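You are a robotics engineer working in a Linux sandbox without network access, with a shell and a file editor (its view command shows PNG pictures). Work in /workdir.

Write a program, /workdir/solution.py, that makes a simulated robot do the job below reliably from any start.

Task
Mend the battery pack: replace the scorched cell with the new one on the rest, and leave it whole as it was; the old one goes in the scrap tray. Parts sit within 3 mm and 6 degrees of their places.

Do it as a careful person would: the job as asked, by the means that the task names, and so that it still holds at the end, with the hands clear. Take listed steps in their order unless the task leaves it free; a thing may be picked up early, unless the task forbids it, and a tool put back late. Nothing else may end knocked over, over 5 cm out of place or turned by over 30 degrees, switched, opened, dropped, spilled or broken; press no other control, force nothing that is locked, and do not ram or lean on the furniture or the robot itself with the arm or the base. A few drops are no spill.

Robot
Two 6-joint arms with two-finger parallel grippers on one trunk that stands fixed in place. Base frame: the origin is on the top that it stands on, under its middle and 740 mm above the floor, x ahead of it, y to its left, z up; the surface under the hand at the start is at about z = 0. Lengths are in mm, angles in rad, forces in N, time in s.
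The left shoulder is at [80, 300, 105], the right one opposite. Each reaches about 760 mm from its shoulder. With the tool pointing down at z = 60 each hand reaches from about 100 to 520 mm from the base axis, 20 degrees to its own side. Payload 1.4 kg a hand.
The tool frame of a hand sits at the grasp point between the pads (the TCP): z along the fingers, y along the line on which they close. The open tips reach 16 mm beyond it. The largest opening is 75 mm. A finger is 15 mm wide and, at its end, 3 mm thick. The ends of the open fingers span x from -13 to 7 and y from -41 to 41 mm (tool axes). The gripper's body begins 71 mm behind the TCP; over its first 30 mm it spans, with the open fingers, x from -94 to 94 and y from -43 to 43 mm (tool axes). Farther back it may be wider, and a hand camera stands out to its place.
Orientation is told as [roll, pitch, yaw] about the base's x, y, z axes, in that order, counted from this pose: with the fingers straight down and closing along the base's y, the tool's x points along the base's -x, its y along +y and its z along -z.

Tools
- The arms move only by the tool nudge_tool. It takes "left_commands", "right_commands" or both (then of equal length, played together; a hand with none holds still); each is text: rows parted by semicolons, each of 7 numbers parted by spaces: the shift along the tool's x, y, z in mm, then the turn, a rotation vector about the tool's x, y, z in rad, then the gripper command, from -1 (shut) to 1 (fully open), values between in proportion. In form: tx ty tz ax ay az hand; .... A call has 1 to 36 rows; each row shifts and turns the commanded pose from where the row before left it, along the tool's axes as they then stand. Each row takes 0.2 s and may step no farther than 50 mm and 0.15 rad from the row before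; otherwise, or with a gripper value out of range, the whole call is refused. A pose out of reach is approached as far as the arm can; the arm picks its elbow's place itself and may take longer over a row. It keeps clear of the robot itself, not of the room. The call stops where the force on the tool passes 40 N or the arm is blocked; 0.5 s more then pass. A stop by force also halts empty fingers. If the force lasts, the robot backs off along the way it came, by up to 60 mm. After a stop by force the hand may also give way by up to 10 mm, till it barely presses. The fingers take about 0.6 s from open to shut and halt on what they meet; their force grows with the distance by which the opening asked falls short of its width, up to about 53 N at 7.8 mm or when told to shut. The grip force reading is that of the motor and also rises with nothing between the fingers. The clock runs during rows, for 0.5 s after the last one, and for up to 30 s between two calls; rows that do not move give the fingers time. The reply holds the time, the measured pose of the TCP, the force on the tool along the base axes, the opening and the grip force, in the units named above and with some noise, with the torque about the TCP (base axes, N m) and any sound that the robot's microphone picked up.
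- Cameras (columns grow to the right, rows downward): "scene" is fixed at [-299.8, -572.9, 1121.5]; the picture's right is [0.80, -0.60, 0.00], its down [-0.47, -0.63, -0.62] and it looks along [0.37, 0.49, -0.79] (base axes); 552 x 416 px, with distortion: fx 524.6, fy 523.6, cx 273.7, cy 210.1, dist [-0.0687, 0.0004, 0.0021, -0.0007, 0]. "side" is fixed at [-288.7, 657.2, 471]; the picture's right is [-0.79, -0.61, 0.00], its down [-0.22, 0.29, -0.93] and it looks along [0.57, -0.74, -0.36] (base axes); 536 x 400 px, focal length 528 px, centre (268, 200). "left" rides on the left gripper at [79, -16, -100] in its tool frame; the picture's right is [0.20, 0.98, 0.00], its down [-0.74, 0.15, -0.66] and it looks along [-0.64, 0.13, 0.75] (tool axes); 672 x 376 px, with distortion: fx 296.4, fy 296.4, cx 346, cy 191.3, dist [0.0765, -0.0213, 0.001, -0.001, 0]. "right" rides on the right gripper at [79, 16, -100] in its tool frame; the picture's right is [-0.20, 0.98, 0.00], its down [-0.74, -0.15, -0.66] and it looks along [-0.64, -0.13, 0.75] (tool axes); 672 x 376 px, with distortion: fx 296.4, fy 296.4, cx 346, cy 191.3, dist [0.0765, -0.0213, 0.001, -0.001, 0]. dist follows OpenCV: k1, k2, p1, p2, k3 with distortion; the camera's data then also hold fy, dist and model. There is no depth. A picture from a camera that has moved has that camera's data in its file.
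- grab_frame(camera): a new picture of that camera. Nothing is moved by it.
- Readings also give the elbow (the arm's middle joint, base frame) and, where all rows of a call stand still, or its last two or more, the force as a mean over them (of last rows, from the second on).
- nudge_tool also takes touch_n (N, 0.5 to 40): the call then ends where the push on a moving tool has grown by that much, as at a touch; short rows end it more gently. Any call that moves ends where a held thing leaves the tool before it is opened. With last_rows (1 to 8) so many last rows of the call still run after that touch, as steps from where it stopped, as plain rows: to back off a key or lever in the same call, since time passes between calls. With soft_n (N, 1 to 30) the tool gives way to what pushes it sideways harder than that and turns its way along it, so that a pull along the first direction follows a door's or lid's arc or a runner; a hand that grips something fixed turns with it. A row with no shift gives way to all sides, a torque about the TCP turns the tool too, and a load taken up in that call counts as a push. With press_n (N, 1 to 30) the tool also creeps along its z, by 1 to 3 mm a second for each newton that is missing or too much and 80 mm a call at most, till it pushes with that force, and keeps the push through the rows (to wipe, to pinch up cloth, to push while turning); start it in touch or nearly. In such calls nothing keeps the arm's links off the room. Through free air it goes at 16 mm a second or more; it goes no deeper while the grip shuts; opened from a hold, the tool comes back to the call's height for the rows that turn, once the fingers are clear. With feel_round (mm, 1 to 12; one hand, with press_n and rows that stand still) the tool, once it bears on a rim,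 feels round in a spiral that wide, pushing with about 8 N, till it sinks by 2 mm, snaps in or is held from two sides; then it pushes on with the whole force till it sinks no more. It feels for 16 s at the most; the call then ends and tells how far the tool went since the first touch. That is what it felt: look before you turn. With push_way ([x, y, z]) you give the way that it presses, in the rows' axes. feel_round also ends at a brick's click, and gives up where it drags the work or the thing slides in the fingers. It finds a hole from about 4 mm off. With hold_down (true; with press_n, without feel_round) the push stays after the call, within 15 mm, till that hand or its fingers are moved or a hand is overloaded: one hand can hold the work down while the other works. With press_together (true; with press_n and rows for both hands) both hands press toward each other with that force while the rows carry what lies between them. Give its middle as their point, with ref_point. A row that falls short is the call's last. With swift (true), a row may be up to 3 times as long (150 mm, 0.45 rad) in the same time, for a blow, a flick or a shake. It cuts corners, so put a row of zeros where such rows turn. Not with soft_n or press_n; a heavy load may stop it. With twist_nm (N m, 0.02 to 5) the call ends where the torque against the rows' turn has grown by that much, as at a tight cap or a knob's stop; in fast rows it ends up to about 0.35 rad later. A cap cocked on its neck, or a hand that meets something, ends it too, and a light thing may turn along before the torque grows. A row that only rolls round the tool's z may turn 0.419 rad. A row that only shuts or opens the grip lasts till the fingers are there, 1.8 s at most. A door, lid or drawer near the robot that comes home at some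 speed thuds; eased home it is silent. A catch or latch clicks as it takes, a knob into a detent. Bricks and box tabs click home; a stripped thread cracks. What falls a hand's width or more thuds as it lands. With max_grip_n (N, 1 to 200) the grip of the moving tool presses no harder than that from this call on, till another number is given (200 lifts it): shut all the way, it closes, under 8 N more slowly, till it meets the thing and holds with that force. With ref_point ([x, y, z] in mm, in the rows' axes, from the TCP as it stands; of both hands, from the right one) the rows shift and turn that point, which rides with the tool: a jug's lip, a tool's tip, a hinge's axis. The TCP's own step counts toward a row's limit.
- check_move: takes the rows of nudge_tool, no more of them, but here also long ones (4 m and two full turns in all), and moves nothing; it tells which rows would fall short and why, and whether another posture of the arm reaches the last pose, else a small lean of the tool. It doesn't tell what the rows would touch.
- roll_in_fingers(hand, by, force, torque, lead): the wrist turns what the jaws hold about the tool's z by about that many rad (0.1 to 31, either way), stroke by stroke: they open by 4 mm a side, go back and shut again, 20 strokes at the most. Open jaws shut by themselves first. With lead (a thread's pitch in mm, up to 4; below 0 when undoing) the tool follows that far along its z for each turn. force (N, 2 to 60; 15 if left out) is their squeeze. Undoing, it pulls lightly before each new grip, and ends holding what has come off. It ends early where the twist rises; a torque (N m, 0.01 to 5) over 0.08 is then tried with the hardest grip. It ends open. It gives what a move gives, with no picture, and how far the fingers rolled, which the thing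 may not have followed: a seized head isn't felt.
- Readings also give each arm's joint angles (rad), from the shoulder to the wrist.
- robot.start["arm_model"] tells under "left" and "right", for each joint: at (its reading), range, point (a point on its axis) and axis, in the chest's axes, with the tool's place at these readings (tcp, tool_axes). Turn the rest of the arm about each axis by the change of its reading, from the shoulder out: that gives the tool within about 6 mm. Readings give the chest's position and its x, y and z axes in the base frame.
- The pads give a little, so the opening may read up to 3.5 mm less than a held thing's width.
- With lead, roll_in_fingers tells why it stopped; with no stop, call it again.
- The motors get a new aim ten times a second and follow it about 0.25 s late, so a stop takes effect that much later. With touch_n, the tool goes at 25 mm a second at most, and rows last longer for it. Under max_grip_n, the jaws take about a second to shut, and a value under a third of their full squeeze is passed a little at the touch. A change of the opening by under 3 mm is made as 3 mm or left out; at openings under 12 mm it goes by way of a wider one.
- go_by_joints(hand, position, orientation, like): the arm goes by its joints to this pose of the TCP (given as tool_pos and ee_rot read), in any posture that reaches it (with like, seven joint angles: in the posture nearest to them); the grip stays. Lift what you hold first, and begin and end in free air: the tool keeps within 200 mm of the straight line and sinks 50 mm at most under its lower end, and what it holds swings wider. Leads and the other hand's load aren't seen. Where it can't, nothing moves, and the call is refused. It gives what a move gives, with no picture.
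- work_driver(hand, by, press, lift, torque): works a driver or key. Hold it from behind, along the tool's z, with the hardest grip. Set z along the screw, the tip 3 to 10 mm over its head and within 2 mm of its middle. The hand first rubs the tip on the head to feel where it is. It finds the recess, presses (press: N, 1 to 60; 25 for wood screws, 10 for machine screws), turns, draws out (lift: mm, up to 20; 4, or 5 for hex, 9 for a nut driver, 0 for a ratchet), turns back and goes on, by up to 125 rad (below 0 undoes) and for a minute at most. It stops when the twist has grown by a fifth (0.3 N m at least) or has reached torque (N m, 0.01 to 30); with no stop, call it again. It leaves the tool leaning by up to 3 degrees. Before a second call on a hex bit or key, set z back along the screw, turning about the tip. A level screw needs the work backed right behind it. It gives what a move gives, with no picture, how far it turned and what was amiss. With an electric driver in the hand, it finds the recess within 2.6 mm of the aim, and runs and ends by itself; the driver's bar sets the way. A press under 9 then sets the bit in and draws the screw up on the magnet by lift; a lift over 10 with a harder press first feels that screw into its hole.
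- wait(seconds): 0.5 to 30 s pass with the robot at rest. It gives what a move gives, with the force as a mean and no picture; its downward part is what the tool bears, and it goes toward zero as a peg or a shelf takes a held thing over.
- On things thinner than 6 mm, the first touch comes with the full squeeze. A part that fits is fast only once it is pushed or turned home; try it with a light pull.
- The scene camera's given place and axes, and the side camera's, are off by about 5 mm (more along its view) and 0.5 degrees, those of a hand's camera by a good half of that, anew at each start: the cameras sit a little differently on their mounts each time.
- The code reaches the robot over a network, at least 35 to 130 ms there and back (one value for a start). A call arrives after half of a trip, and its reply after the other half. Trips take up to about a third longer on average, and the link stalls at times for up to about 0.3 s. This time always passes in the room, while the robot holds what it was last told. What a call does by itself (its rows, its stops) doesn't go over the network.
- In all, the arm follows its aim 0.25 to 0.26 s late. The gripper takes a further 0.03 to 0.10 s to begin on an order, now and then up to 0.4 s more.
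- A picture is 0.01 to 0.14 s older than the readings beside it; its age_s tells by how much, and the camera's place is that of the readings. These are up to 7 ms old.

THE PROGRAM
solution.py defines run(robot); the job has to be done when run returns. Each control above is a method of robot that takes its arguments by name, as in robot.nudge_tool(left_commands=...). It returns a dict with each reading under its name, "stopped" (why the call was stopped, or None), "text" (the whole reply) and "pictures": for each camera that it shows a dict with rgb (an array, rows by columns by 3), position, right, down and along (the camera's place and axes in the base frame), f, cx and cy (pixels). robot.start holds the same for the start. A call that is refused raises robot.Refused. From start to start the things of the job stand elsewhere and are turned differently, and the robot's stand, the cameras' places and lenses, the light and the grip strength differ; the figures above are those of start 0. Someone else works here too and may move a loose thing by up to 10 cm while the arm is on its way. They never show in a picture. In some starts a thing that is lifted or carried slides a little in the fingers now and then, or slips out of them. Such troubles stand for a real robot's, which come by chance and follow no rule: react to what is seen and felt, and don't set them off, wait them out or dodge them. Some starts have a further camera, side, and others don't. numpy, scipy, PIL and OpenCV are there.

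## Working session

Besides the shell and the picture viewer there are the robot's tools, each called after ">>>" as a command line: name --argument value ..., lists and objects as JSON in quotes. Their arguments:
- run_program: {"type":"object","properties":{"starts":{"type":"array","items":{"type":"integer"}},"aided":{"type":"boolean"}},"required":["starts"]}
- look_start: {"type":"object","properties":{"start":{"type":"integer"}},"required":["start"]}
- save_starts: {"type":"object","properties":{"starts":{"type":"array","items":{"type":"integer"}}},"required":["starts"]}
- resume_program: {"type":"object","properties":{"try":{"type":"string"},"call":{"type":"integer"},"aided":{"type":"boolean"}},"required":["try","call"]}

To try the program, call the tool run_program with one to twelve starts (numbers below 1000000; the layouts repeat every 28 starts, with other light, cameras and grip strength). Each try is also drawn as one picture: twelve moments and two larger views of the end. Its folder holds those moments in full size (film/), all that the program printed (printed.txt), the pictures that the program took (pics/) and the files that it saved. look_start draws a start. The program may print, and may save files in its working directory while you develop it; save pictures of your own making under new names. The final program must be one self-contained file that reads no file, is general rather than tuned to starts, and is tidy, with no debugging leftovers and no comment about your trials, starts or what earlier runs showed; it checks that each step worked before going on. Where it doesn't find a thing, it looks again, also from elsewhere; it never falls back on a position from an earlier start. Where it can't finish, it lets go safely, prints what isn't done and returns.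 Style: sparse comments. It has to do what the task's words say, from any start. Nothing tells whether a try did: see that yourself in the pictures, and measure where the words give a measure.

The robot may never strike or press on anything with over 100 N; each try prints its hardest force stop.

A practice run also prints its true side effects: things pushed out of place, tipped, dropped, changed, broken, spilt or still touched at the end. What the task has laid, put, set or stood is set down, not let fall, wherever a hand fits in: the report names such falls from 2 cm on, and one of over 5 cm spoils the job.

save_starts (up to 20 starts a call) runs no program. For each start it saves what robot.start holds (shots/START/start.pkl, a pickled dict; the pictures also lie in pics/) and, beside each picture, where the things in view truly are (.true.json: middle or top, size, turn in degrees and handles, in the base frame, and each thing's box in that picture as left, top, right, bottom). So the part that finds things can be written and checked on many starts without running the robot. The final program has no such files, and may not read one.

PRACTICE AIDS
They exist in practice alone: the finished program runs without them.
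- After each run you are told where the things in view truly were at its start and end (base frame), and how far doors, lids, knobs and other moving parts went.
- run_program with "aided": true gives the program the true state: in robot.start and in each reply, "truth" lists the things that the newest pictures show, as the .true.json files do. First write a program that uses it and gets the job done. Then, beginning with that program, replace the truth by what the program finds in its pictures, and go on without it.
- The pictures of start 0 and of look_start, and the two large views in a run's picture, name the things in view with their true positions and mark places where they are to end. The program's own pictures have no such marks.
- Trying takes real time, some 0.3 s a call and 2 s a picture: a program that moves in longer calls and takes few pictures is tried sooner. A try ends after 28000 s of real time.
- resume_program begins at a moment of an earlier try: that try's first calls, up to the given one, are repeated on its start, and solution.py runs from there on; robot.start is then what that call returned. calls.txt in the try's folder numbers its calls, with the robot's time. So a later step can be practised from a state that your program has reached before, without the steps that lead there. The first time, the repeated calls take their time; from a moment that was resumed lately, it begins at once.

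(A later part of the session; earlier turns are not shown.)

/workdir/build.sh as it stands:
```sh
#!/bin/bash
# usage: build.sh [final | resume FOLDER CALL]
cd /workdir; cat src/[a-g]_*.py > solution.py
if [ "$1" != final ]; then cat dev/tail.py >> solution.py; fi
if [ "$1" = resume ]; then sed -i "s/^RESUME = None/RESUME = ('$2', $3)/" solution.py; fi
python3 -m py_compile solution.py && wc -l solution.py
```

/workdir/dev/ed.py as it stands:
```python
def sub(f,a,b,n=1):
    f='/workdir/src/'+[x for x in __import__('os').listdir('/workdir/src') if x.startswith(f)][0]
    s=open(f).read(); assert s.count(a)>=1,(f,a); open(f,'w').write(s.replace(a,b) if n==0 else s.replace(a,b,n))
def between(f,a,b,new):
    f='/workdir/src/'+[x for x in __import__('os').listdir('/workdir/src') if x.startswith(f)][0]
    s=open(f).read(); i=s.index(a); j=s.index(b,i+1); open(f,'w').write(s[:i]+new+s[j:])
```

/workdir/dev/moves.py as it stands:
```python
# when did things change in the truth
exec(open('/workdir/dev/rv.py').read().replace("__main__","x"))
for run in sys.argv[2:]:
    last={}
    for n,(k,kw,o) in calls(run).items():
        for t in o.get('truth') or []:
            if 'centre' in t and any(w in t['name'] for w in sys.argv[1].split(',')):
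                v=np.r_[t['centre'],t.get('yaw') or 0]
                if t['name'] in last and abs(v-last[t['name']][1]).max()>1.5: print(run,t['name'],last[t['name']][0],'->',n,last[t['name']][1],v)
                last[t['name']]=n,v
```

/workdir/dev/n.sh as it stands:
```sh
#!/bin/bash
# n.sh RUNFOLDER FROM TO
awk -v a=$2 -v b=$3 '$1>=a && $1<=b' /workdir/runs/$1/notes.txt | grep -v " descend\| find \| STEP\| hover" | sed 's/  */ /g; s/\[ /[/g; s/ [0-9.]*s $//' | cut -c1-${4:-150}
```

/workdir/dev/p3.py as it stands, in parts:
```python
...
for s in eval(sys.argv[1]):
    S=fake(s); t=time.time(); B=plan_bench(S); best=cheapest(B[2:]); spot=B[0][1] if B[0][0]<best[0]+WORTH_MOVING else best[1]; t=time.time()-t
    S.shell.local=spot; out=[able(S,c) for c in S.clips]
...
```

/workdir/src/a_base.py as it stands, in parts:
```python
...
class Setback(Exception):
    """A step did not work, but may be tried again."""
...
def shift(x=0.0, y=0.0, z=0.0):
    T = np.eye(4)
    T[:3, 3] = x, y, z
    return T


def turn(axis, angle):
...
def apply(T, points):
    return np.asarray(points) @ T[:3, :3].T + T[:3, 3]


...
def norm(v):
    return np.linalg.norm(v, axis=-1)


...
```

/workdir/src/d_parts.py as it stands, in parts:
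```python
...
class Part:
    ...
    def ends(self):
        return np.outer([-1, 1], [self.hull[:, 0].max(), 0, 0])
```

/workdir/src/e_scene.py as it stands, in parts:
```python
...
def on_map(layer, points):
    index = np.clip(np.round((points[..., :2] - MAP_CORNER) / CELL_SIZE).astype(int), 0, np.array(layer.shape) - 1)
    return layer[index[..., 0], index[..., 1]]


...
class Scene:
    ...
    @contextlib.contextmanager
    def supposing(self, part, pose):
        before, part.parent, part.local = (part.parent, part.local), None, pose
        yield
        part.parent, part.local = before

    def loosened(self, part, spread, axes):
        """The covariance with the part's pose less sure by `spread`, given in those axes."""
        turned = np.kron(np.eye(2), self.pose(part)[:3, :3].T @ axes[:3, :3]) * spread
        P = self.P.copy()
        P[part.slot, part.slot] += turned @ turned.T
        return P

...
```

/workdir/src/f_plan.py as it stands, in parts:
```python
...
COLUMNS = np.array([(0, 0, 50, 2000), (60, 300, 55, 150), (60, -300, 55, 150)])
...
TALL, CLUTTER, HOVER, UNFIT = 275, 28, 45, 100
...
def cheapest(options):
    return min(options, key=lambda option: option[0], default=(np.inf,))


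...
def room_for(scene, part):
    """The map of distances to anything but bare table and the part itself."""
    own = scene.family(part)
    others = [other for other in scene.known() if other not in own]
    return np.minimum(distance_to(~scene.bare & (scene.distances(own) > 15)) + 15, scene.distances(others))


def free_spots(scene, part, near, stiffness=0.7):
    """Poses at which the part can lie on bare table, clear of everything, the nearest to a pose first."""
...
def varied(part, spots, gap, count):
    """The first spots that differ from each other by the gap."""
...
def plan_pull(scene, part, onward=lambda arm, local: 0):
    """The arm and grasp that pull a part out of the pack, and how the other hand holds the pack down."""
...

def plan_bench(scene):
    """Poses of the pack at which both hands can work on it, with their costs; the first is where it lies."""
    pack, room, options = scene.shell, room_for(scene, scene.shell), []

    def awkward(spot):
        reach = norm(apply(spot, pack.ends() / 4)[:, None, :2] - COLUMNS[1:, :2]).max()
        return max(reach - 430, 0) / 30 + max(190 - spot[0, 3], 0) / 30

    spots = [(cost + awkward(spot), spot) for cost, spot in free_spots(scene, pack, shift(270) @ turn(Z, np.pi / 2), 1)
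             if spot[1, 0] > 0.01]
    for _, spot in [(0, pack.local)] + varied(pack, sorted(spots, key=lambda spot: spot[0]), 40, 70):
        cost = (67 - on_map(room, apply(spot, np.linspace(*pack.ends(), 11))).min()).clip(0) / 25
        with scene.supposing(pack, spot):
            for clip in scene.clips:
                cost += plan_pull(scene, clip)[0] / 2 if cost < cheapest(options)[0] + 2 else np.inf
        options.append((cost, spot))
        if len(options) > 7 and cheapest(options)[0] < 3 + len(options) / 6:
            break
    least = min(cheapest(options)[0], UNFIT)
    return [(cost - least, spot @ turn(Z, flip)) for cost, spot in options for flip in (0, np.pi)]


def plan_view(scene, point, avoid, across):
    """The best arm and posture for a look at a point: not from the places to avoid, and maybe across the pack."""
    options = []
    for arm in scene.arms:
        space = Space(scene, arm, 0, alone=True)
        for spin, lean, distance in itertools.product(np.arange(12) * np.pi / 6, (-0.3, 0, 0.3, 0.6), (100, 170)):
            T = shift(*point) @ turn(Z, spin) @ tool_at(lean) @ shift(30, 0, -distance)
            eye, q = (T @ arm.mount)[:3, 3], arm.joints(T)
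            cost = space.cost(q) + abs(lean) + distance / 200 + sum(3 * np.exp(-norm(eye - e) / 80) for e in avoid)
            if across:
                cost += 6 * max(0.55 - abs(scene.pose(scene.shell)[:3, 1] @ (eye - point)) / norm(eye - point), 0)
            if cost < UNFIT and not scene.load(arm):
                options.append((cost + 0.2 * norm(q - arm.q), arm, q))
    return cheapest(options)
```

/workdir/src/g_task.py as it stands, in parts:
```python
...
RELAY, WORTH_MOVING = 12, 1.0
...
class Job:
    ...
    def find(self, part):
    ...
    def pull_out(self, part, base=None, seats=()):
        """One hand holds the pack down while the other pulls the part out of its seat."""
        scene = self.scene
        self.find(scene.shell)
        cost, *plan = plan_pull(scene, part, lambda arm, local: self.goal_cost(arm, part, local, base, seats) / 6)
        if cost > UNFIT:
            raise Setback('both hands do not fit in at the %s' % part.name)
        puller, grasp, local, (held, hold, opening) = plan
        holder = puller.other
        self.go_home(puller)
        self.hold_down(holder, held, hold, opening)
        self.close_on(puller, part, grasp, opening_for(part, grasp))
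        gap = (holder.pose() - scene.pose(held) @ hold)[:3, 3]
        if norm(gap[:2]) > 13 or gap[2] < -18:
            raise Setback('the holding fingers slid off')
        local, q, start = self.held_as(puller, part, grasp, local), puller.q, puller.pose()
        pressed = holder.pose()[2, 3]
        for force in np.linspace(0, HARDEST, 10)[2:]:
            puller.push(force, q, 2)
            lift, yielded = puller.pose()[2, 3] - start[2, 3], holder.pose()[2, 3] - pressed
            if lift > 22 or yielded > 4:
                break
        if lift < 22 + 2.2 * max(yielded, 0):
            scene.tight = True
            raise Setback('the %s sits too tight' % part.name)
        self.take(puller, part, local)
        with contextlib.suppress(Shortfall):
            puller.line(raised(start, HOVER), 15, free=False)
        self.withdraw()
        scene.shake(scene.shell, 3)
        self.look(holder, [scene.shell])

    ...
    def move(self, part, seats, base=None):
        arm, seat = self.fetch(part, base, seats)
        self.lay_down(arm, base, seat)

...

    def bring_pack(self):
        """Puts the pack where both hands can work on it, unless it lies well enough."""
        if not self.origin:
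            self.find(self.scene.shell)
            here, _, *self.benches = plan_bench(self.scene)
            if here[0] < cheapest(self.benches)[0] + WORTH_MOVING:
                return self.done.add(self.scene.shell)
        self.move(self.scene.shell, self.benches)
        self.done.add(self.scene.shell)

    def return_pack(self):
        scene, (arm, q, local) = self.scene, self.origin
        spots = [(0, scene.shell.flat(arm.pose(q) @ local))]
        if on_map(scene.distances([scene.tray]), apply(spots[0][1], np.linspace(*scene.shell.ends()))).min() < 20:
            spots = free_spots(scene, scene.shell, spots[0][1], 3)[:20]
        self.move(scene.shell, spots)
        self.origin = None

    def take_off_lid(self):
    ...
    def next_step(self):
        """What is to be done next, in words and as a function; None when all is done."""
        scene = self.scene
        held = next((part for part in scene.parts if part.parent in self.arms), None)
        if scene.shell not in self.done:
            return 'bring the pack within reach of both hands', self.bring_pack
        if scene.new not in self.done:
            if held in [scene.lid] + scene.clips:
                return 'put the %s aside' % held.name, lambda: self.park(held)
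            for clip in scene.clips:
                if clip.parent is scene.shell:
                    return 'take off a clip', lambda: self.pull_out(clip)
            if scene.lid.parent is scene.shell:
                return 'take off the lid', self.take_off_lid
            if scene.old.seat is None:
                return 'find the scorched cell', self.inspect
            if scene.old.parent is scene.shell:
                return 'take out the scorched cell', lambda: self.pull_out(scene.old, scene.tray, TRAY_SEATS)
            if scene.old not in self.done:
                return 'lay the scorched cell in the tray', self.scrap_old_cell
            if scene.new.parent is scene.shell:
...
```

```bash
cd /workdir; cat > /tmp/e.py <<'E'
exec(open('/workdir/dev/ed.py').read())
between('e', "    def supposing(", "    def loosened(", '''    def supposing(self, part, parent, local):
        before, part.parent, part.local = (part.parent, part.local), parent, local
        yield
        part.parent, part.local = before

''')
between('f', "def plan_bench(", "def plan_view(", '''def plan_bench(scene):
    """Poses of the pack at which both hands can work on it, with their costs; the first is where it lies."""
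    pack, room, options = scene.shell, room_for(scene, scene.shell), []
    weights = np.array([0.15 + (clip.parent is pack) for clip in scene.clips])
    weights /= weights.sum()

    def awkward(spot):
        reach = norm(apply(spot, pack.ends() / 4)[:, None, :2] - COLUMNS[1:, :2]).max()
        return max(reach - 430, 0) / 30 + max(190 - spot[0, 3], 0) / 30

    spots = [(cost + awkward(spot), spot) for cost, spot in free_spots(scene, pack, shift(270) @ turn(Z, np.pi / 2), 1)
             if spot[1, 0] > 0.01]
    for _, spot in [(0, pack.local)] + varied(pack, sorted(spots, key=lambda spot: spot[0]), 40, 70):
        cramped, pulls = (67 - on_map(room, apply(spot, np.linspace(*pack.ends(), 11))).min()).clip(0) / 25, []
        for clip in scene.clips:
            promising = cramped + weights.min() * sum(pulls) < cheapest(options)[0] + 2
            with scene.supposing(pack, None, spot), scene.supposing(clip, pack, clip.seat):
                pulls.append(plan_pull(scene, clip)[0] if promising else np.inf)
        options += [(cramped + weights @ pulls, spot), (cramped + weights @ pulls[::-1], spot @ turn(Z, np.pi))]
        if len(options) > 14 and cheapest(options)[0] < 3 + len(options) / 12:
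            break
    least = min(cheapest(options)[0], UNFIT)
    return [(cost - least, spot) for cost, spot in options]


''')
between('g', "    def bring_pack(", "    def return_pack(", '''    def bring_pack(self):
        """Puts the pack where both hands can work on it, unless it lies well enough."""
        pack = self.scene.shell
        if pack.parent is None:
            self.find(pack)
            self.benches = plan_bench(self.scene)
        if pack.parent or self.benches[0][0] > WORTH_MOVING:
            self.move(pack, self.benches)
        self.done.add(pack)

    def take_off_clip(self):
        scene = self.scene
        if scene.shell not in self.done:
            self.bring_pack()
        clips = [clip for clip in scene.clips if clip.parent is scene.shell]
        self.pull_out(min(clips, key=lambda clip: plan_pull(scene, clip)[0]))

''')
sub('g', """        if scene.shell not in self.done:
            return 'bring the pack within reach of both hands', self.bring_pack
""", "")
sub('g', """            for clip in scene.clips:
                if clip.parent is scene.shell:
                    return 'take off a clip', lambda: self.pull_out(clip)
""", """            if any(clip.parent is scene.shell for clip in scene.clips):
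                return 'take off a clip', self.take_off_clip
""")
sub('g', """            raise Setback('both hands do not fit in""", """            self.done.discard(scene.shell)
            raise Setback('both hands do not fit in""")
sub('g', """            scene.tight = True
""", """            scene.tight = True
            self.done.discard(scene.shell)
""")
E
python3 /tmp/e.py; sed -i 's/S.supposing(S.shell,T)/S.supposing(S.shell,None,T)/' dev/*.py; sed -i 's/best=cheapest(B\[2:\])/best=cheapest(B)/' dev/p3.py; ./build.sh
dev/n.sh 035_start5 279 286 200; echo; dev/n.sh 035_start7 190 199; echo; dev/n.sh 035_start11 158 170;  python3 dev/moves.py lid,shell 035_start7 035_start11 035_start12 035_start13 2>&1 | cut -c1-600
```

```text
1981 solution.py
279 525.2 push l 31 [357.6 268.2 35.7] F [-1. 1. -19.] other z 36.9 [1. -0. 18.]
280 526.4 push l 35 [359.3 267.7 41. ] F [-1. 2. -20.] other z 39.7 [-0. -2. 20.]
280 526.4 SETBACK the clip sits too tight
280 526.4 recover
280 526.4 withdraw
282 528.5 ! nudge_tool stopped in row 1 (right hand): the force on the tool passed its limit at 48 N (the readings are from after the stop); the commanded pose is now the measured one None 
282 528.5 SETBACK the left hand was held up

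190 401.2 grip l 31 30.7
191 403.2 check_new_cell
193 407.0 look l pack OK [1.3 -1.6 -0.7] [-0.1 -0.2 0.4] pack+conn+cell+cell+cell+new 0.88; scra 0.97; lid 0.74; clip 0.98 0.2s cel(10,1,1|0)
193 407.0 misfit [-1.1 -0. -0.8 -1.2 0.1 2.4]
193 407.0 pick lid pack .
193 407.0 close_on left lid T(6,-0,15|-0,t16) 56
195 410.9 look l lid OK [-1.6 -0.4 0.8] [-0.1 0.3 0. ] scra 0.97; lid 0.91; clip 0.82; clip 1.00 0.2s lid(11,1,0|-0)
197 413.3 look l lid OK [-29. -65. -0.4] [0.1 0.1 2.5] scra 0.97; scor 1.00; lid 0.95; clip 0.77; clip 0.92 0.6s lid(11,1,0|0)
197 413.3 SETBACK the lid has moved
197 413.3 recover
197 413.3 withdraw
198 415.8 pick lid pack .
198 415.8 close_on left lid T(6,-0,15|-0,t16) 56

158 355.4 look l new cell OK [0.4 -0.4 0.1] [-0.1 -0. -0. ] new 0.93; lid 0.85 0.1s new(-2,3,-1|-0)
159 356.8 settle True [-0.2 0.6 -0.7] [0.1 -0.1 -0.1]
160 358.6 settle True [0.8 -0. -0.3] [0. -0.1 -0.1]
161 360.2 grip l 0 16.7
164 369.9 look l pack MISS [0.4 -1.3 0.6] [-0.3 -0.2 0.1] new 0.74; scra 0.87; scor 0.56; lid 1.00; clip 0.87 0.2s new(-4,3,0|0) cel(-30,67,0|-1)
164 369.9 SETBACK the pack is not where it was
164 369.9 recover
164 369.9 withdraw
166 371.6 look l pack OK [0.6 0.1 -0.2] [-0. -0.2 -0.1] new 0.74; pack+conn+cell 0.60; scra 0.84; scor 0.60; lid 0.91; clip 0.81 0.2s new(-4,2,-0|-1) 
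168 373.6 look l pack OK [0.1 0.3 -0.4] [0. -0. -0.1] new 0.67; pack+conn+cell+cell 0.60; scra 0.93; lid 0.95; clip 0.74 0.2s new(-4,3,-0|-1) cel(-30,
168 373.6 settle True [-0.4 -1.4 -1.4] [0. 0.1 -0.1]
168 373.6 lower left new cell T(34,0,12|0,t0) 12 7
035_start7 lid clip 1 -> 1 [ 477.  216.   15. -173.] [ 270.  192.   15. -173.]
035_start7 lid clip 1 -> 2 [ 270.  192.   15. -173.] [ 477.  216.   15. -173.]
035_start7 lid clip 2 -> 2 [ 477.  216.   15. -173.] [ 270.  192.   15. -173.]
035_start7 lid clip 2 -> 3 [ 270.  192.   15. -173.] [ 477.  216.   15. -173.]
035_start7 lid clip 3 -> 3 [ 477.  216.   15. -173.] [ 270.  192.   15. -173.]
035_start7 lid clip 3 -> 4 [ 270.  192.   15. -173.] [ 477.  216.   15. -173.]
035_start7 lid clip 4 -> 4 [ 477.  216.   15. -173.] [ 270.  192.   15. -173.]
035_start7 lid clip 4 -> 5 [ 270.  192.   15. -173.] [ 477.  216.   15. -173.]
035_start7 lid clip 5 -> 5 [ 477.  216.   15. -173.] [ 270.  192.   15. -173.]
035_start7 lid clip 5 -> 6 [ 270.  192.   15. -173.] [ 477.  216.   15. -173.]
035_start7 lid clip 6 -> 6 [ 477.  216.   15. -173.] [ 270.  192.   15. -173.]
035_start7 lid clip 6 -> 7 [ 270.  192.   15. -173.] [ 477.  216.   15. -173.]
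035_start7 lid clip 7 -> 7 [ 477.  216.   15. -173.] [ 270.  192.   15. -173.]
035_start7 lid clip 7 -> 8 [ 270.  192.   15. -173.] [ 477.  216.   15. -173.]
035_start7 lid clip 8 -> 8 [ 477.  216.   15. -173.] [ 270.  192.   15. -173.]
035_start7 lid clip 8 -> 9 [ 270.  192.   15. -173.] [ 477.  216.   15. -173.]
035_start7 lid clip 9 -> 9 [ 477.  216.   15. -173.] [ 270.  192.   15. -173.]
035_start7 lid clip 9 -> 10 [ 270.  192.   15. -173.] [ 477.  216.   15. -173.]
035_start7 lid clip 10 -> 10 [ 477.  216.   15. -173.] [ 270.  192.   15. -173.]
035_start7 lid clip 10 -> 11 [ 270.  192.   15. -173.] [ 477.  216.   15. -173.]
035_start7 lid clip 11 -> 11 [ 477.  216.   15. -173.] [ 270.  192.   15. -173.]
035_start7 lid clip 11 -> 12 [ 270.  192.   15. -173.] [ 477.  216.   15. -173.]
035_start7 lid clip 12 -> 12 [ 477.  216.   15. -173.] [ 270.  192.   15. -173.]
035_start7 lid clip 12 -> 13 [ 270.  192.   15. -173.] [ 477.  216.   15. -173.]
035_start7 lid clip 13 -> 13 [ 477.  216.   15. -173.] [ 270.  192.   15. -173.]
035_start7 lid clip 13 -> 14 [ 270.  192.   15. -173.] [ 477.  216.   15. -173.]
035_start7 lid clip 14 -> 14 [ 477.  216.   15. -173.] [ 270.  192.   15. -173.]
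035_start7 lid clip 14 -> 15 [ 270.  192.   15. -173.] [ 477.  216.   15. -173.]
035_start7 lid clip 15 -> 15 [ 477.  216.   15. -173.] [ 270.  192.   15. -173.]
035_start7 lid clip 15 -> 16 [ 270.  192.   15. -173.] [ 477.  216.   15. -173.]
035_start7 lid clip 16 -> 16 [ 477.  216.   15. -173.] [ 270.  192.   15. -173.]
035_start7 lid clip 16 -> 17 [ 270.  192.   15. -173.] [ 477.  216.   15. -173.]
035_start7 lid clip 17 -> 17 [ 477.  216.   15. -173.] [ 270.  192.   15. -173.]
035_start7 lid clip 17 -> 18 [ 270.  192.   15. -173.] [ 477.  216.   15. -173.]
035_start7 lid clip 18 -> 18 [ 477.  216.   15. -173.] [ 270.  192.   15. -173.]
035_start7 lid clip 18 -> 19 [ 270.  192.   15. -173.] [ 477.  216.   15. -173.]
035_start7 lid clip 19 -> 19 [ 477.  216.   15. -173.] [ 270.  192.   15. -173.]
035_start7 lid clip 19 -> 20 [ 270.  192.   15. -173.] [ 477.  216.   15. -173.]
035_start7 lid clip 20 -> 20 [ 477.  216.   15. -173.] [ 270.  192.   15. -173.]
035_start7 lid clip 20 -> 21 [ 270.  192.   15. -173.] [ 477.  216.   15. -173.]
035_start7 lid clip 21 -> 21 [ 477.  216.   15. -173.] [ 270.  192.   15. -173.]
035_start7 lid clip 21 -> 22 [ 270.  192.   15. -173.] [ 477.  216.   15. -173.]
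035_start7 lid clip 22 -> 22 [ 477.  216.   15. -173.] [ 270.  192.   15. -173.]
035_start7 lid clip 22 -> 23 [ 270.  192.   15. -173.] [ 477.  216.   15. -173.]
035_start7 lid clip 23 -> 23 [ 477.  216.   15. -173.] [ 270.  192.   15. -173.]
035_start7 lid clip 23 -> 24 [ 270.  192.   15. -173.] [ 477.  216.   15. -173.]
035_start7 lid clip 24 -> 24 [ 477.  216.   15. -173.] [ 270.  192.   15. -173.]
035_start7 lid clip 24 -> 25 [ 270.  192.   15. -173.] [ 477.  216.   15. -173.]
035_start7 lid clip 25 -> 25 [ 477.  216.   15. -173.] [ 270.  192.   15. -173.]
035_start7 lid clip 25 -> 26 [ 270.  192.   15. -173.] [ 477.  216.   15. -173.]
035_start7 lid clip 26 -> 26 [ 477.  216.   15. -173.] [ 270.  192.   15. -173.]
035_start7 lid clip 26 -> 27 [ 270.  192.   15. -173.] [ 477.  216.   15. -173.]
035_start7 lid clip 27 -> 27 [ 477.  216.   15. -173.] [ 270.  192.   15. -173.]
035_start7 lid clip 27 -> 28 [ 270.  192.   15. -173.] [ 477.  216.   15. -173.]
035_start7 lid clip 28 -> 28 [ 477.  216.   15. -173.] [ 270.  192.   15. -173.]
035_start7 lid clip 28 -> 29 [ 270.  192.   15. -173.] [ 477.  216.   15. -173.]
035_start7 lid clip 29 -> 29 [ 477.  216.   15. -173.] [ 270.  192.   15. -173.]
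035_start7 lid clip 29 -> 30 [ 270.  192.   15. -173.] [ 477.  216.   15. -173.]
035_start7 lid clip 30 -> 30 [ 477.  216.   15. -173.] [ 270.  192.   15. -173.]
035_start7 lid clip 30 -> 31 [ 270.  192.   15. -173.] [ 477.  216.   15. -173.]
035_start7 lid clip 31 -> 31 [ 477.  216.   15. -173.] [ 270.  192.   15. -173.]
035_start7 lid clip 31 -> 32 [ 270.  192.   15. -173.] [ 477.  216.   15. -173.]
035_start7 lid clip 32 -> 32 [ 477.  216.   15. -173.] [ 270.  193.   15. -173.]
035_start7 battery shell 32 -> 33 [ 374.  198.    8. -173.] [ 372.  199.   45. -173.]
035_start7 battery lid 32 -> 33 [ 374.  205.   15. -173.] [ 371.  205.   53. -173.]
035_start7 lid clip 32 -> 33 [ 270.  193.   15. -173.] [ 475.  217.   50. -173.]
035_start7 lid clip 33 -> 33 [ 475.  217.   50. -173.] [ 268.  193.   55. -173.]
035_start7 battery shell 33 -> 34 [ 372.  199.   45. -173.] [259.  52.  50.  91.]
035_start7 battery lid 33 -> 34 [ 371.  205.   53. -173.] [266.  52.  58.  91.]
035_start7 lid clip 33 -> 34 [ 268.  193.   55. -173.] [267. -52.  56.  91.]
035_start7 lid clip 34 -> 34 [267. -52.  56.  91.] [264. 156.  58.  91.]
035_start7 lid clip 34 -> 35 [264. 156.  58.  91.] [267. -52.  56.  91.]
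035_start7 lid clip 35 -> 35 [267. -52.  56.  91.] [264. 156.  58.  91.]
035_start7 battery shell 35 -> 36 [259.  52.  50.  91.] [260.  50.  19.  91.]
035_start7 battery lid 35 -> 36 [266.  52.  58.  91.] [267.  50.  26.  91.]
035_start7 lid clip 35 -> 36 [264. 156.  58.  91.] [268. -54.  25.  91.]
035_start7 lid clip 36 -> 36 [268. -54.  25.  91.] [265. 154.  26.  91.]
035_start7 battery shell 36 -> 37 [260.  50.  19.  91.] [259.  49.   8.  90.]
035_start7 battery lid 36 -> 37 [267.  50.  26.  91.] [266.  49.  15.  90.]
035_start7 lid clip 36 -> 37 [265. 154.  26.  91.] [266. -55.  15.  90.]
035_start7 lid clip 37 -> 37 [266. -55.  15.  90.] [265. 153.  15.  90.]
035_start7 lid clip 37 -> 38 [265. 153.  15.  90.] [266. -55.  15.  90.]
035_start7 lid clip 38 -> 38 [266. -55.  15.  90.] [265. 153.  15.  90.]
035_start7 lid clip 38 -> 39 [265. 153.  15.  90.] [266. -55.  15.  90.]
035_start7 lid clip 39 -> 39 [266. -55.  15.  90.] [265. 153.  15.  90.]
035_start7 lid clip 39 -> 40 [265. 153.  15.  90.] [266. -55.  15.  90.]
035_start7 lid clip 40 -> 40 [266. -55.  15.  90.] [265. 153.  15.  90.]
035_start7 lid clip 40 -> 41 [265. 153.  15.  90.] [266. -55.  15.  90.]
035_start7 lid clip 41 -> 41 [266. -55.  15.  90.] [265. 153.  15.  90.]
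035_start7 lid clip 41 -> 42 [265. 153.  15.  90.] [266. -55.  15.  90.]
035_start7 lid clip 42 -> 42 [266. -55.  15.  90.] [265. 153.  15.  90.]
035_start7 lid clip 42 -> 43 [265. 153.  15.  90.] [266. -55.  15.  90.]
035_start7 lid clip 43 -> 43 [266. -55.  15.  90.] [265. 153.  15.  90.]
035_start7 lid clip 43 -> 44 [265. 153.  15.  90.] [266. -55.  15.  90.]
035_start7 lid clip 44 -> 44 [266. -55.  15.  90.] [265. 153.  15.  90.]
035_start7 lid clip 44 -> 45 [265. 153.  15.  90.] [266. -55.  15.  90.]
035_start7 lid clip 45 -> 45 [266. -55.  15.  90.] [265. 153.  15.  90.]
035_start7 lid clip 45 -> 46 [265. 153.  15.  90.] [266. -55.  15.  90.]
035_start7 lid clip 46 -> 46 [266. -55.  15.  90.] [265. 153.  15.  90.]
035_start7 lid clip 46 -> 47 [265. 153.  15.  90.] [266. -55.  15.  90.]
035_start7 lid clip 47 -> 47 [266. -55.  15.  90.] [265. 153.  15.  90.]
035_start7 lid clip 47 -> 48 [265. 153.  15.  90.] [266. -55.  15.  90.]
035_start7 lid clip 48 -> 48 [266. -55.  15.  90.] [265. 153.  15.  90.]
035_start7 lid clip 48 -> 49 [265. 153.  15.  90.] [266. -55.  15.  90.]
035_start7 lid clip 49 -> 49 [266. -55.  15.  90.] [265. 153.  15.  90.]
035_start7 lid clip 49 -> 50 [265. 153.  15.  90.] [266. -55.  15.  90.]
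035_start7 lid clip 50 -> 50 [266. -55.  15.  90.] [265. 153.  15.  90.]
035_start7 lid clip 50 -> 51 [265. 153.  15.  90.] [266. -55.  15.  90.]
035_start7 lid clip 51 -> 51 [266. -55.  15.  90.] [265. 153.  15.  90.]
035_start7 lid clip 51 -> 52 [265. 153.  15.  90.] [266. -55.  15.  90.]
035_start7 lid clip 52 -> 52 [266. -55.  15.  90.] [265. 153.  15.  90.]
035_start7 lid clip 52 -> 53 [265. 153.  15.  90.] [266. -55.  15.  90.]
035_start7 lid clip 53 -> 53 [266. -55.  15.  90.] [265. 153.  15.  90.]
035_start7 lid clip 53 -> 54 [265. 153.  15.  90.] [266. -55.  15.  90.]
035_start7 lid clip 54 -> 54 [266. -55.  15.  90.] [265. 153.  15.  90.]
035_start7 lid clip 54 -> 55 [265. 153.  15.  90.] [267. -55.  15.  90.]
035_start7 lid clip 55 -> 55 [267. -55.  15.  90.] [265. 153.  15.  90.]
035_start7 lid clip 55 -> 56 [265. 153.  15.  90.] [267. -55.  15.  90.]
035_start7 lid clip 56 -> 56 [267. -55.  15.  90.] [265. 153.  15.  90.]
035_start7 lid clip 56 -> 57 [265. 153.  15.  90.] [267. -55.  15.  90.]
035_start7 lid clip 57 -> 57 [267. -55.  15.  90.] [266. 153.  15.  90.]
035_start7 lid clip 57 -> 58 [266. 153.  15.  90.] [267. -55.  15.  90.]
035_start7 lid clip 58 -> 58 [267. -55.  15.  90.] [266. 153.  15.  90.]
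035_start7 lid clip 58 -> 59 [266. 153.  15.  90.] [267. -47.  33.  90.]
035_start7 lid clip 59 -> 59 [267. -47.  33.  90.] [266. 153.  15.  90.]
035_start7 lid clip 59 -> 60 [266. 153.  15.  90.] [275. -37.  44.  91.]
035_start7 lid clip 60 -> 60 [275. -37.  44.  91.] [266. 153.  15.  90.]
035_start7 lid clip 60 -> 61 [266. 153.  15.  90.] [267. -52.  60.  90.]
035_start7 lid clip 61 -> 61 [267. -52.  60.  90.] [266. 153.  15.  90.]
035_start7 lid clip 61 -> 62 [266. 153.  15.  90.] [267. -52.  60.  90.]
035_start7 lid clip 62 -> 62 [267. -52.  60.  90.] [266. 153.  15.  90.]
035_start7 lid clip 62 -> 63 [266. 153.  15.  90.] [267. -52.  60.  90.]
035_start7 lid clip 63 -> 63 [267. -52.  60.  90.] [266. 153.  15.  90.]
035_start7 lid clip 63 -> 64 [266. 153.  15.  90.] [267. -52.  60.  90.]
035_start7 lid clip 64 -> 64 [267. -52.  60.  90.] [266. 153.  15.  90.]
035_start7 lid clip 64 -> 65 [266. 153.  15.  90.] [268. -52.  61.  90.]
035_start7 lid clip 65 -> 65 [268. -52.  61.  90.] [266. 153.  15.  90.]
035_start7 lid clip 65 -> 66 [266. 153.  15.  90.] [ 245. -192.   55.   90.]
035_start7 lid clip 66 -> 66 [ 245. -192.   55.   90.] [266. 153.  15.  90.]
035_start7 lid clip 66 -> 67 [266. 153.  15.  90.] [ 245. -192.   55.   90.]
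035_start7 lid clip 67 -> 67 [ 245. -192.   55.   90.] [266. 153.  15.  90.]
035_start7 lid clip 67 -> 68 [266. 153.  15.  90.] [ 245. -191.   20.   90.]
035_start7 lid clip 68 -> 68 [ 245. -191.   20.   90.] [266. 153.  15.  90.]
035_start7 lid clip 68 -> 69 [266. 153.  15.  90.] [ 244. -191.   13.   90.]
035_start7 lid clip 69 -> 69 [ 244. -191.   13.   90.] [266. 153.  15.  90.]
035_start7 lid clip 69 -> 70 [266. 153.  15.  90.] [ 244. -191.   13.   90.]
035_start7 lid clip 70 -> 70 [ 244. -191.   13.   90.] [266. 153.  15.  90.]
035_start7 lid clip 70 -> 71 [266. 153.  15.  90.] [ 244. -191.   13.   90.]
035_start7 lid clip 71 -> 71 [ 244. -191.   13.   90.] [266. 153.  15.  90.]
035_start7 lid clip 71 -> 72 [266. 153.  15.  90.] [ 244. -191.   13.   90.]
035_start7 lid clip 72 -> 72 [ 244. -191.   13.   90.] [266. 153.  15.  90.]
035_start7 lid clip 72 -> 73 [266. 153.  15.  90.] [ 244. -191.   13.   90.]
035_start7 lid clip 73 -> 73 [ 244. -191.   13.   90.] [266. 153.  15.  90.]
035_start7 lid clip 73 -> 74 [266. 153.  15.  90.] [ 244. -191.   13.   90.]
035_start7 lid clip 74 -> 74 [ 244. -191.   13.   90.] [266. 153.  15.  90.]
035_start7 lid clip 74 -> 75 [266. 153.  15.  90.] [ 244. -191.   13.   90.]
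035_start7 lid clip 75 -> 75 [ 244. -191.   13.   90.] [266. 153.  15.  90.]
035_start7 lid clip 75 -> 76 [266. 153.  15.  90.] [ 244. -191.   13.   90.]
035_start7 lid clip 76 -> 76 [ 244. -191.   13.   90.] [266. 153.  15.  90.]
035_start7 lid clip 76 -> 77 [266. 153.  15.  90.] [ 244. -191.   13.   90.]
035_start7 lid clip 77 -> 77 [ 244. -191.   13.   90.] [266. 153.  15.  90.]
035_start7 lid clip 77 -> 78 [266. 153.  15.  90.] [ 244. -191.   13.   90.]
035_start7 lid clip 78 -> 78 [ 244. -191.   13.   90.] [266. 153.  15.  90.]
035_start7 lid clip 78 -> 79 [266. 153.  15.  90.] [ 244. -191.   13.   90.]
035_start7 lid clip 79 -> 79 [ 244. -191.   13.   90.] [266. 153.  15.  90.]
035_start7 lid clip 79 -> 80 [266. 153.  15.  90.] [ 244. -191.   13.   90.]
035_start7 lid clip 80 -> 80 [ 244. -191.   13.   90.] [266. 153.  15.  90.]
035_start7 lid clip 80 -> 81 [266. 153.  15.  90.] [ 244. -191.   13.   90.]
035_start7 lid clip 81 -> 81 [ 244. -191.   13.   90.] [266. 153.  15.  90.]
< truncated lines 205-2618 >
...332.  146.   58. -111.]
035_start13 lid clip 224 -> 224 [ 332.  146.   58. -111.] [ 231. -189.   13. -113.]
035_start13 lid clip 224 -> 225 [ 231. -189.   13. -113.] [ 332.  144.   47. -112.]
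035_start13 lid clip 225 -> 225 [ 332.  144.   47. -112.] [ 231. -189.   13. -113.]
035_start13 lid clip 225 -> 226 [ 231. -189.   13. -113.] [ 332.  144.   47. -112.]
035_start13 lid clip 226 -> 226 [ 332.  144.   47. -112.] [ 231. -189.   13. -113.]
035_start13 lid clip 226 -> 227 [ 231. -189.   13. -113.] [ 333.  142.   43. -112.]
035_start13 lid clip 227 -> 227 [ 333.  142.   43. -112.] [ 231. -189.   13. -113.]
035_start13 lid clip 227 -> 228 [ 231. -189.   13. -113.] [ 331.  143.   44. -112.]
035_start13 lid clip 228 -> 228 [ 331.  143.   44. -112.] [ 231. -189.   13. -113.]
035_start13 lid clip 228 -> 229 [ 231. -189.   13. -113.] [ 332.  143.   44. -112.]
035_start13 lid clip 229 -> 229 [ 332.  143.   44. -112.] [ 231. -189.   13. -113.]
035_start13 lid clip 229 -> 230 [ 231. -189.   13. -113.] [ 332.  142.   45. -112.]
035_start13 lid clip 230 -> 230 [ 332.  142.   45. -112.] [ 231. -189.   13. -113.]
035_start13 lid clip 230 -> 231 [ 231. -189.   13. -113.] [ 332.  142.   45. -112.]
035_start13 lid clip 231 -> 231 [ 332.  142.   45. -112.] [ 231. -189.   13. -113.]
035_start13 lid clip 231 -> 232 [ 231. -189.   13. -113.] [ 333.  142.   45. -112.]
035_start13 lid clip 232 -> 232 [ 333.  142.   45. -112.] [ 231. -189.   13. -113.]
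035_start13 lid clip 232 -> 233 [ 231. -189.   13. -113.] [ 333.  142.   45. -112.]
035_start13 lid clip 233 -> 233 [ 333.  142.   45. -112.] [ 231. -189.   13. -113.]
035_start13 lid clip 233 -> 234 [ 231. -189.   13. -113.] [ 333.  142.   45. -112.]
035_start13 lid clip 234 -> 234 [ 333.  142.   45. -112.] [ 231. -189.   13. -113.]
035_start13 lid clip 234 -> 235 [ 231. -189.   13. -113.] [ 331.  143.   34. -112.]
035_start13 lid clip 235 -> 235 [ 331.  143.   34. -112.] [ 231. -189.   13. -113.]
035_start13 lid clip 235 -> 236 [ 231. -189.   13. -113.] [ 331.  143.   25. -112.]
035_start13 lid clip 236 -> 236 [ 331.  143.   25. -112.] [ 231. -189.   13. -113.]
035_start13 lid clip 236 -> 237 [ 231. -189.   13. -113.] [ 333.  143.   28. -112.]
035_start13 lid clip 237 -> 237 [ 333.  143.   28. -112.] [ 231. -189.   13. -113.]
035_start13 lid clip 237 -> 238 [ 231. -189.   13. -113.] [ 333.  143.   28. -112.]
035_start13 lid clip 238 -> 238 [ 333.  143.   28. -112.] [ 231. -189.   13. -113.]
035_start13 lid clip 238 -> 239 [ 231. -189.   13. -113.] [ 332.  143.   23. -112.]
035_start13 lid clip 239 -> 239 [ 332.  143.   23. -112.] [ 231. -189.   13. -113.]
035_start13 lid clip 239 -> 240 [ 231. -189.   13. -113.] [ 333.  143.   27. -112.]
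035_start13 lid clip 240 -> 240 [ 333.  143.   27. -112.] [ 231. -189.   13. -113.]
035_start13 lid clip 240 -> 241 [ 231. -189.   13. -113.] [ 333.  143.   25. -112.]
035_start13 lid clip 241 -> 241 [ 333.  143.   25. -112.] [ 231. -189.   13. -113.]
035_start13 lid clip 241 -> 242 [ 231. -189.   13. -113.] [ 332.  144.   19. -111.]
035_start13 lid clip 242 -> 242 [ 332.  144.   19. -111.] [ 231. -189.   13. -113.]
035_start13 lid clip 242 -> 243 [ 231. -189.   13. -113.] [ 332.  145.   16. -111.]
035_start13 lid clip 243 -> 243 [ 332.  145.   16. -111.] [ 231. -189.   13. -113.]
035_start13 lid clip 243 -> 244 [ 231. -189.   13. -113.] [ 332.  145.   16. -111.]
035_start13 lid clip 244 -> 244 [ 332.  145.   16. -111.] [ 231. -189.   13. -113.]
035_start13 lid clip 244 -> 245 [ 231. -189.   13. -113.] [ 332.  145.   15. -112.]
035_start13 lid clip 245 -> 245 [ 332.  145.   15. -112.] [ 231. -189.   13. -113.]
035_start13 lid clip 245 -> 246 [ 231. -189.   13. -113.] [ 332.  145.   15. -112.]
035_start13 lid clip 246 -> 246 [ 332.  145.   15. -112.] [ 231. -189.   13. -113.]
035_start13 lid clip 246 -> 247 [ 231. -189.   13. -113.] [ 332.  145.   15. -112.]
035_start13 lid clip 247 -> 247 [ 332.  145.   15. -112.] [ 231. -189.   13. -113.]
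035_start13 lid clip 247 -> 248 [ 231. -189.   13. -113.] [ 332.  144.   15. -112.]
035_start13 lid clip 248 -> 248 [ 332.  144.   15. -112.] [ 231. -189.   13. -113.]
035_start13 lid clip 248 -> 249 [ 231. -189.   13. -113.] [ 332.  144.   15. -112.]
035_start13 lid clip 249 -> 249 [ 332.  144.   15. -112.] [ 231. -189.   13. -113.]
035_start13 lid clip 249 -> 250 [ 231. -189.   13. -113.] [ 332.  144.   15. -112.]
035_start13 lid clip 250 -> 250 [ 332.  144.   15. -112.] [ 231. -189.   13. -113.]
035_start13 lid clip 250 -> 251 [ 231. -189.   13. -113.] [ 332.  144.   15. -112.]
035_start13 lid clip 251 -> 251 [ 332.  144.   15. -112.] [ 231. -189.   13. -113.]
035_start13 lid clip 251 -> 252 [ 231. -189.   13. -113.] [ 332.  144.   15. -112.]
035_start13 lid clip 252 -> 252 [ 332.  144.   15. -112.] [ 231. -189.   13. -113.]
035_start13 lid clip 252 -> 253 [ 231. -189.   13. -113.] [ 332.  144.   15. -112.]
035_start13 lid clip 253 -> 253 [ 332.  144.   15. -112.] [ 231. -189.   13. -113.]
035_start13 lid clip 253 -> 254 [ 231. -189.   13. -113.] [ 332.  144.   15. -112.]
035_start13 lid clip 254 -> 254 [ 332.  144.   15. -112.] [ 231. -189.   13. -113.]
035_start13 lid clip 254 -> 255 [ 231. -189.   13. -113.] [ 332.  144.   15. -112.]
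035_start13 lid clip 255 -> 255 [ 332.  144.   15. -112.] [ 231. -189.   13. -113.]
035_start13 lid clip 255 -> 256 [ 231. -189.   13. -113.] [ 332.  144.   15. -112.]
035_start13 lid clip 256 -> 256 [ 332.  144.   15. -112.] [ 231. -189.   13. -113.]
035_start13 lid clip 256 -> 257 [ 231. -189.   13. -113.] [ 332.  144.   15. -112.]
035_start13 lid clip 257 -> 257 [ 332.  144.   15. -112.] [ 231. -189.   13. -113.]
035_start13 lid clip 257 -> 258 [ 231. -189.   13. -113.] [ 332.  144.   15. -112.]
035_start13 lid clip 258 -> 258 [ 332.  144.   15. -112.] [ 230. -189.   13. -113.]
035_start13 lid clip 258 -> 259 [ 230. -189.   13. -113.] [ 332.  144.   15. -112.]
035_start13 lid clip 259 -> 259 [ 332.  144.   15. -112.] [ 229. -190.   55. -113.]
035_start13 lid clip 259 -> 260 [ 229. -190.   55. -113.] [ 332.  144.   15. -112.]
035_start13 lid clip 260 -> 260 [ 332.  144.   15. -112.] [ 254.  -49.   63. -112.]
035_start13 lid clip 260 -> 261 [ 254.  -49.   63. -112.] [ 332.  144.   15. -112.]
035_start13 lid clip 261 -> 261 [ 332.  144.   15. -112.] [ 254.  -49.   63. -112.]
035_start13 lid clip 261 -> 262 [ 254.  -49.   63. -112.] [ 332.  144.   15. -112.]
035_start13 lid clip 262 -> 262 [ 332.  144.   15. -112.] [ 252.  -48.   47. -112.]
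035_start13 lid clip 262 -> 263 [ 252.  -48.   47. -112.] [ 332.  144.   15. -112.]
035_start13 lid clip 263 -> 263 [ 332.  144.   15. -112.] [ 252.  -48.   47. -112.]
035_start13 lid clip 263 -> 264 [ 252.  -48.   47. -112.] [ 332.  144.   15. -112.]
035_start13 lid clip 264 -> 264 [ 332.  144.   15. -112.] [ 252.  -48.   42. -112.]
035_start13 lid clip 264 -> 265 [ 252.  -48.   42. -112.] [ 332.  144.   15. -112.]
035_start13 lid clip 265 -> 265 [ 332.  144.   15. -112.] [ 252.  -48.   42. -112.]
035_start13 lid clip 265 -> 266 [ 252.  -48.   42. -112.] [ 332.  144.   15. -112.]
035_start13 lid clip 266 -> 266 [ 332.  144.   15. -112.] [ 252.  -48.   42. -111.]
035_start13 lid clip 266 -> 267 [ 252.  -48.   42. -111.] [ 332.  144.   15. -112.]
035_start13 lid clip 267 -> 267 [ 332.  144.   15. -112.] [ 252.  -48.   42. -111.]
035_start13 lid clip 267 -> 268 [ 252.  -48.   42. -111.] [ 332.  144.   15. -112.]
035_start13 lid clip 268 -> 268 [ 332.  144.   15. -112.] [ 253.  -48.   43. -112.]
035_start13 lid clip 268 -> 269 [ 253.  -48.   43. -112.] [ 332.  144.   15. -112.]
035_start13 lid clip 269 -> 269 [ 332.  144.   15. -112.] [ 253.  -48.   43. -112.]
035_start13 lid clip 269 -> 270 [ 253.  -48.   43. -112.] [ 332.  144.   15. -112.]
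035_start13 lid clip 270 -> 270 [ 332.  144.   15. -112.] [ 253.  -48.   43. -112.]
035_start13 lid clip 270 -> 271 [ 253.  -48.   43. -112.] [ 332.  144.   15. -112.]
035_start13 lid clip 271 -> 271 [ 332.  144.   15. -112.] [ 252.  -48.   44. -112.]
035_start13 lid clip 271 -> 272 [ 252.  -48.   44. -112.] [ 332.  144.   15. -112.]
035_start13 lid clip 272 -> 272 [ 332.  144.   15. -112.] [ 252.  -49.   37. -112.]
035_start13 lid clip 272 -> 273 [ 252.  -49.   37. -112.] [ 332.  144.   15. -111.]
035_start13 lid clip 273 -> 273 [ 332.  144.   15. -111.] [ 252.  -49.   37. -112.]
035_start13 lid clip 273 -> 274 [ 252.  -49.   37. -112.] [ 332.  144.   15. -111.]
035_start13 lid clip 274 -> 274 [ 332.  144.   15. -111.] [ 251.  -51.   42. -112.]
035_start13 lid clip 274 -> 275 [ 251.  -51.   42. -112.] [ 332.  144.   15. -111.]
035_start13 lid clip 275 -> 275 [ 332.  144.   15. -111.] [ 251.  -51.   42. -112.]
035_start13 lid clip 275 -> 276 [ 251.  -51.   42. -112.] [ 332.  144.   15. -111.]
035_start13 lid clip 276 -> 276 [ 332.  144.   15. -111.] [ 251.  -50.   44. -112.]
035_start13 lid clip 276 -> 277 [ 251.  -50.   44. -112.] [ 332.  144.   15. -111.]
035_start13 lid clip 277 -> 277 [ 332.  144.   15. -111.] [ 252.  -49.   44. -112.]
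035_start13 lid clip 277 -> 278 [ 252.  -49.   44. -112.] [ 332.  144.   15. -111.]
035_start13 lid clip 278 -> 278 [ 332.  144.   15. -111.] [ 253.  -48.   45. -111.]
035_start13 lid clip 278 -> 279 [ 253.  -48.   45. -111.] [ 332.  144.   15. -111.]
035_start13 lid clip 279 -> 279 [ 332.  144.   15. -111.] [ 253.  -49.   37. -111.]
035_start13 lid clip 279 -> 280 [ 253.  -49.   37. -111.] [ 332.  144.   15. -111.]
035_start13 lid clip 280 -> 280 [ 332.  144.   15. -111.] [ 253.  -50.   25. -111.]
035_start13 lid clip 280 -> 281 [ 253.  -50.   25. -111.] [ 332.  144.   15. -112.]
035_start13 lid clip 281 -> 281 [ 332.  144.   15. -112.] [ 253.  -50.   24. -112.]
035_start13 lid clip 281 -> 282 [ 253.  -50.   24. -112.] [ 332.  144.   15. -112.]
035_start13 lid clip 282 -> 282 [ 332.  144.   15. -112.] [ 253.  -50.   24. -112.]
035_start13 lid clip 282 -> 283 [ 253.  -50.   24. -112.] [ 332.  144.   15. -112.]
035_start13 lid clip 283 -> 283 [ 332.  144.   15. -112.] [ 253.  -49.   18. -111.]
035_start13 lid clip 283 -> 284 [ 253.  -49.   18. -111.] [ 332.  144.   15. -112.]
035_start13 lid clip 284 -> 284 [ 332.  144.   15. -112.] [ 254.  -49.   16. -111.]
035_start13 lid clip 284 -> 285 [ 254.  -49.   16. -111.] [ 332.  144.   15. -112.]
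035_start13 lid clip 285 -> 285 [ 332.  144.   15. -112.] [ 254.  -49.   16. -111.]
035_start13 lid clip 285 -> 286 [ 254.  -49.   16. -111.] [ 332.  144.   15. -112.]
035_start13 lid clip 286 -> 286 [ 332.  144.   15. -112.] [ 254.  -49.   15. -111.]
035_start13 lid clip 286 -> 287 [ 254.  -49.   15. -111.] [ 332.  144.   15. -112.]
035_start13 lid clip 287 -> 287 [ 332.  144.   15. -112.] [ 254.  -49.   15. -111.]
035_start13 lid clip 287 -> 288 [ 254.  -49.   15. -111.] [ 332.  144.   15. -112.]
035_start13 lid clip 288 -> 288 [ 332.  144.   15. -112.] [ 254.  -48.   15. -111.]
035_start13 lid clip 288 -> 289 [ 254.  -48.   15. -111.] [ 332.  144.   15. -112.]
035_start13 lid clip 289 -> 289 [ 332.  144.   15. -112.] [ 254.  -48.   15. -111.]
035_start13 lid clip 289 -> 290 [ 254.  -48.   15. -111.] [ 332.  144.   15. -112.]
035_start13 lid clip 290 -> 290 [ 332.  144.   15. -112.] [ 254.  -48.   15. -111.]
035_start13 lid clip 290 -> 291 [ 254.  -48.   15. -111.] [ 332.  144.   15. -112.]
035_start13 lid clip 291 -> 291 [ 332.  144.   15. -112.] [ 254.  -48.   15. -111.]
035_start13 lid clip 291 -> 292 [ 254.  -48.   15. -111.] [ 332.  144.   15. -112.]
035_start13 lid clip 292 -> 292 [ 332.  144.   15. -112.] [ 254.  -48.   15. -111.]
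035_start13 lid clip 292 -> 293 [ 254.  -48.   15. -111.] [ 332.  144.   15. -112.]
035_start13 lid clip 293 -> 293 [ 332.  144.   15. -112.] [ 254.  -48.   15. -111.]
035_start13 lid clip 293 -> 294 [ 254.  -48.   15. -111.] [ 332.  144.   15. -112.]
035_start13 lid clip 294 -> 294 [ 332.  144.   15. -112.] [ 254.  -48.   15. -111.]
035_start13 lid clip 294 -> 295 [ 254.  -48.   15. -111.] [ 332.  144.   15. -112.]
035_start13 lid clip 295 -> 295 [ 332.  144.   15. -112.] [ 254.  -48.   15. -111.]
035_start13 lid clip 295 -> 296 [ 254.  -48.   15. -111.] [ 332.  144.   15. -112.]
035_start13 lid clip 296 -> 296 [ 332.  144.   15. -112.] [ 254.  -48.   15. -111.]
035_start13 lid clip 296 -> 297 [ 254.  -48.   15. -111.] [ 332.  145.   15. -111.]
035_start13 lid clip 297 -> 297 [ 332.  145.   15. -111.] [ 254.  -48.   15. -111.]
035_start13 battery shell 297 -> 298 [ 299.   46.    8. -112.] [ 299.   46.   49. -112.]
035_start13 battery lid 297 -> 298 [ 293.   48.   15. -112.] [ 292.   48.   56. -112.]
035_start13 lid clip 297 -> 298 [ 254.  -48.   15. -111.] [ 332.  145.   56. -111.]
035_start13 lid clip 298 -> 298 [ 332.  145.   56. -111.] [ 253.  -48.   55. -111.]
035_start13 battery shell 298 -> 299 [ 299.   46.   49. -112.] [ 378.  198.   52. -170.]
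035_start13 battery lid 298 -> 299 [ 292.   48.   56. -112.] [ 377.  205.   59. -170.]
035_start13 lid clip 298 -> 299 [ 253.  -48.   55. -111.] [ 479.  222.   63. -170.]
035_start13 lid clip 299 -> 299 [ 479.  222.   63. -170.] [ 274.  187.   55. -170.]
035_start13 lid clip 299 -> 300 [ 274.  187.   55. -170.] [ 479.  222.   63. -170.]
035_start13 lid clip 300 -> 300 [ 479.  222.   63. -170.] [ 274.  188.   55. -170.]
035_start13 battery shell 300 -> 301 [ 378.  198.   52. -170.] [ 372.  202.   17. -171.]
035_start13 battery lid 300 -> 301 [ 377.  205.   59. -170.] [ 371.  209.   24. -171.]
035_start13 lid clip 300 -> 301 [ 274.  188.   55. -170.] [ 474.  226.   25. -170.]
035_start13 lid clip 301 -> 301 [ 474.  226.   25. -170.] [ 268.  191.   23. -170.]
035_start13 battery shell 301 -> 302 [ 372.  202.   17. -171.] [ 370.  203.    8. -170.]
035_start13 battery lid 301 -> 302 [ 371.  209.   24. -171.] [ 369.  209.   16. -171.]
035_start13 lid clip 301 -> 302 [ 268.  191.   23. -170.] [ 472.  226.   15. -170.]
035_start13 lid clip 302 -> 302 [ 472.  226.   15. -170.] [ 267.  192.   15. -170.]
035_start13 lid clip 302 -> 303 [ 267.  192.   15. -170.] [ 472.  226.   15. -170.]
035_start13 lid clip 303 -> 303 [ 472.  226.   15. -170.] [ 267.  192.   15. -170.]
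035_start13 lid clip 303 -> 304 [ 267.  192.   15. -170.] [ 472.  226.   15. -170.]
035_start13 lid clip 304 -> 304 [ 472.  226.   15. -170.] [ 267.  192.   15. -170.]
035_start13 lid clip 304 -> 305 [ 267.  192.   15. -170.] [ 472.  226.   15. -170.]
035_start13 lid clip 305 -> 305 [ 472.  226.   15. -170.] [ 267.  192.   15. -170.]
035_start13 lid clip 305 -> 306 [ 267.  192.   15. -170.] [ 472.  226.   15. -170.]
035_start13 lid clip 306 -> 306 [ 472.  226.   15. -170.] [ 267.  192.   15. -170.]
035_start13 lid clip 306 -> 307 [ 267.  192.   15. -170.] [ 472.  226.   15. -170.]
035_start13 lid clip 307 -> 307 [ 472.  226.   15. -170.] [ 267.  192.   15. -170.]
035_start13 lid clip 307 -> 308 [ 267.  192.   15. -170.] [ 472.  226.   15. -170.]
035_start13 lid clip 308 -> 308 [ 472.  226.   15. -170.] [ 267.  192.   15. -170.]
```

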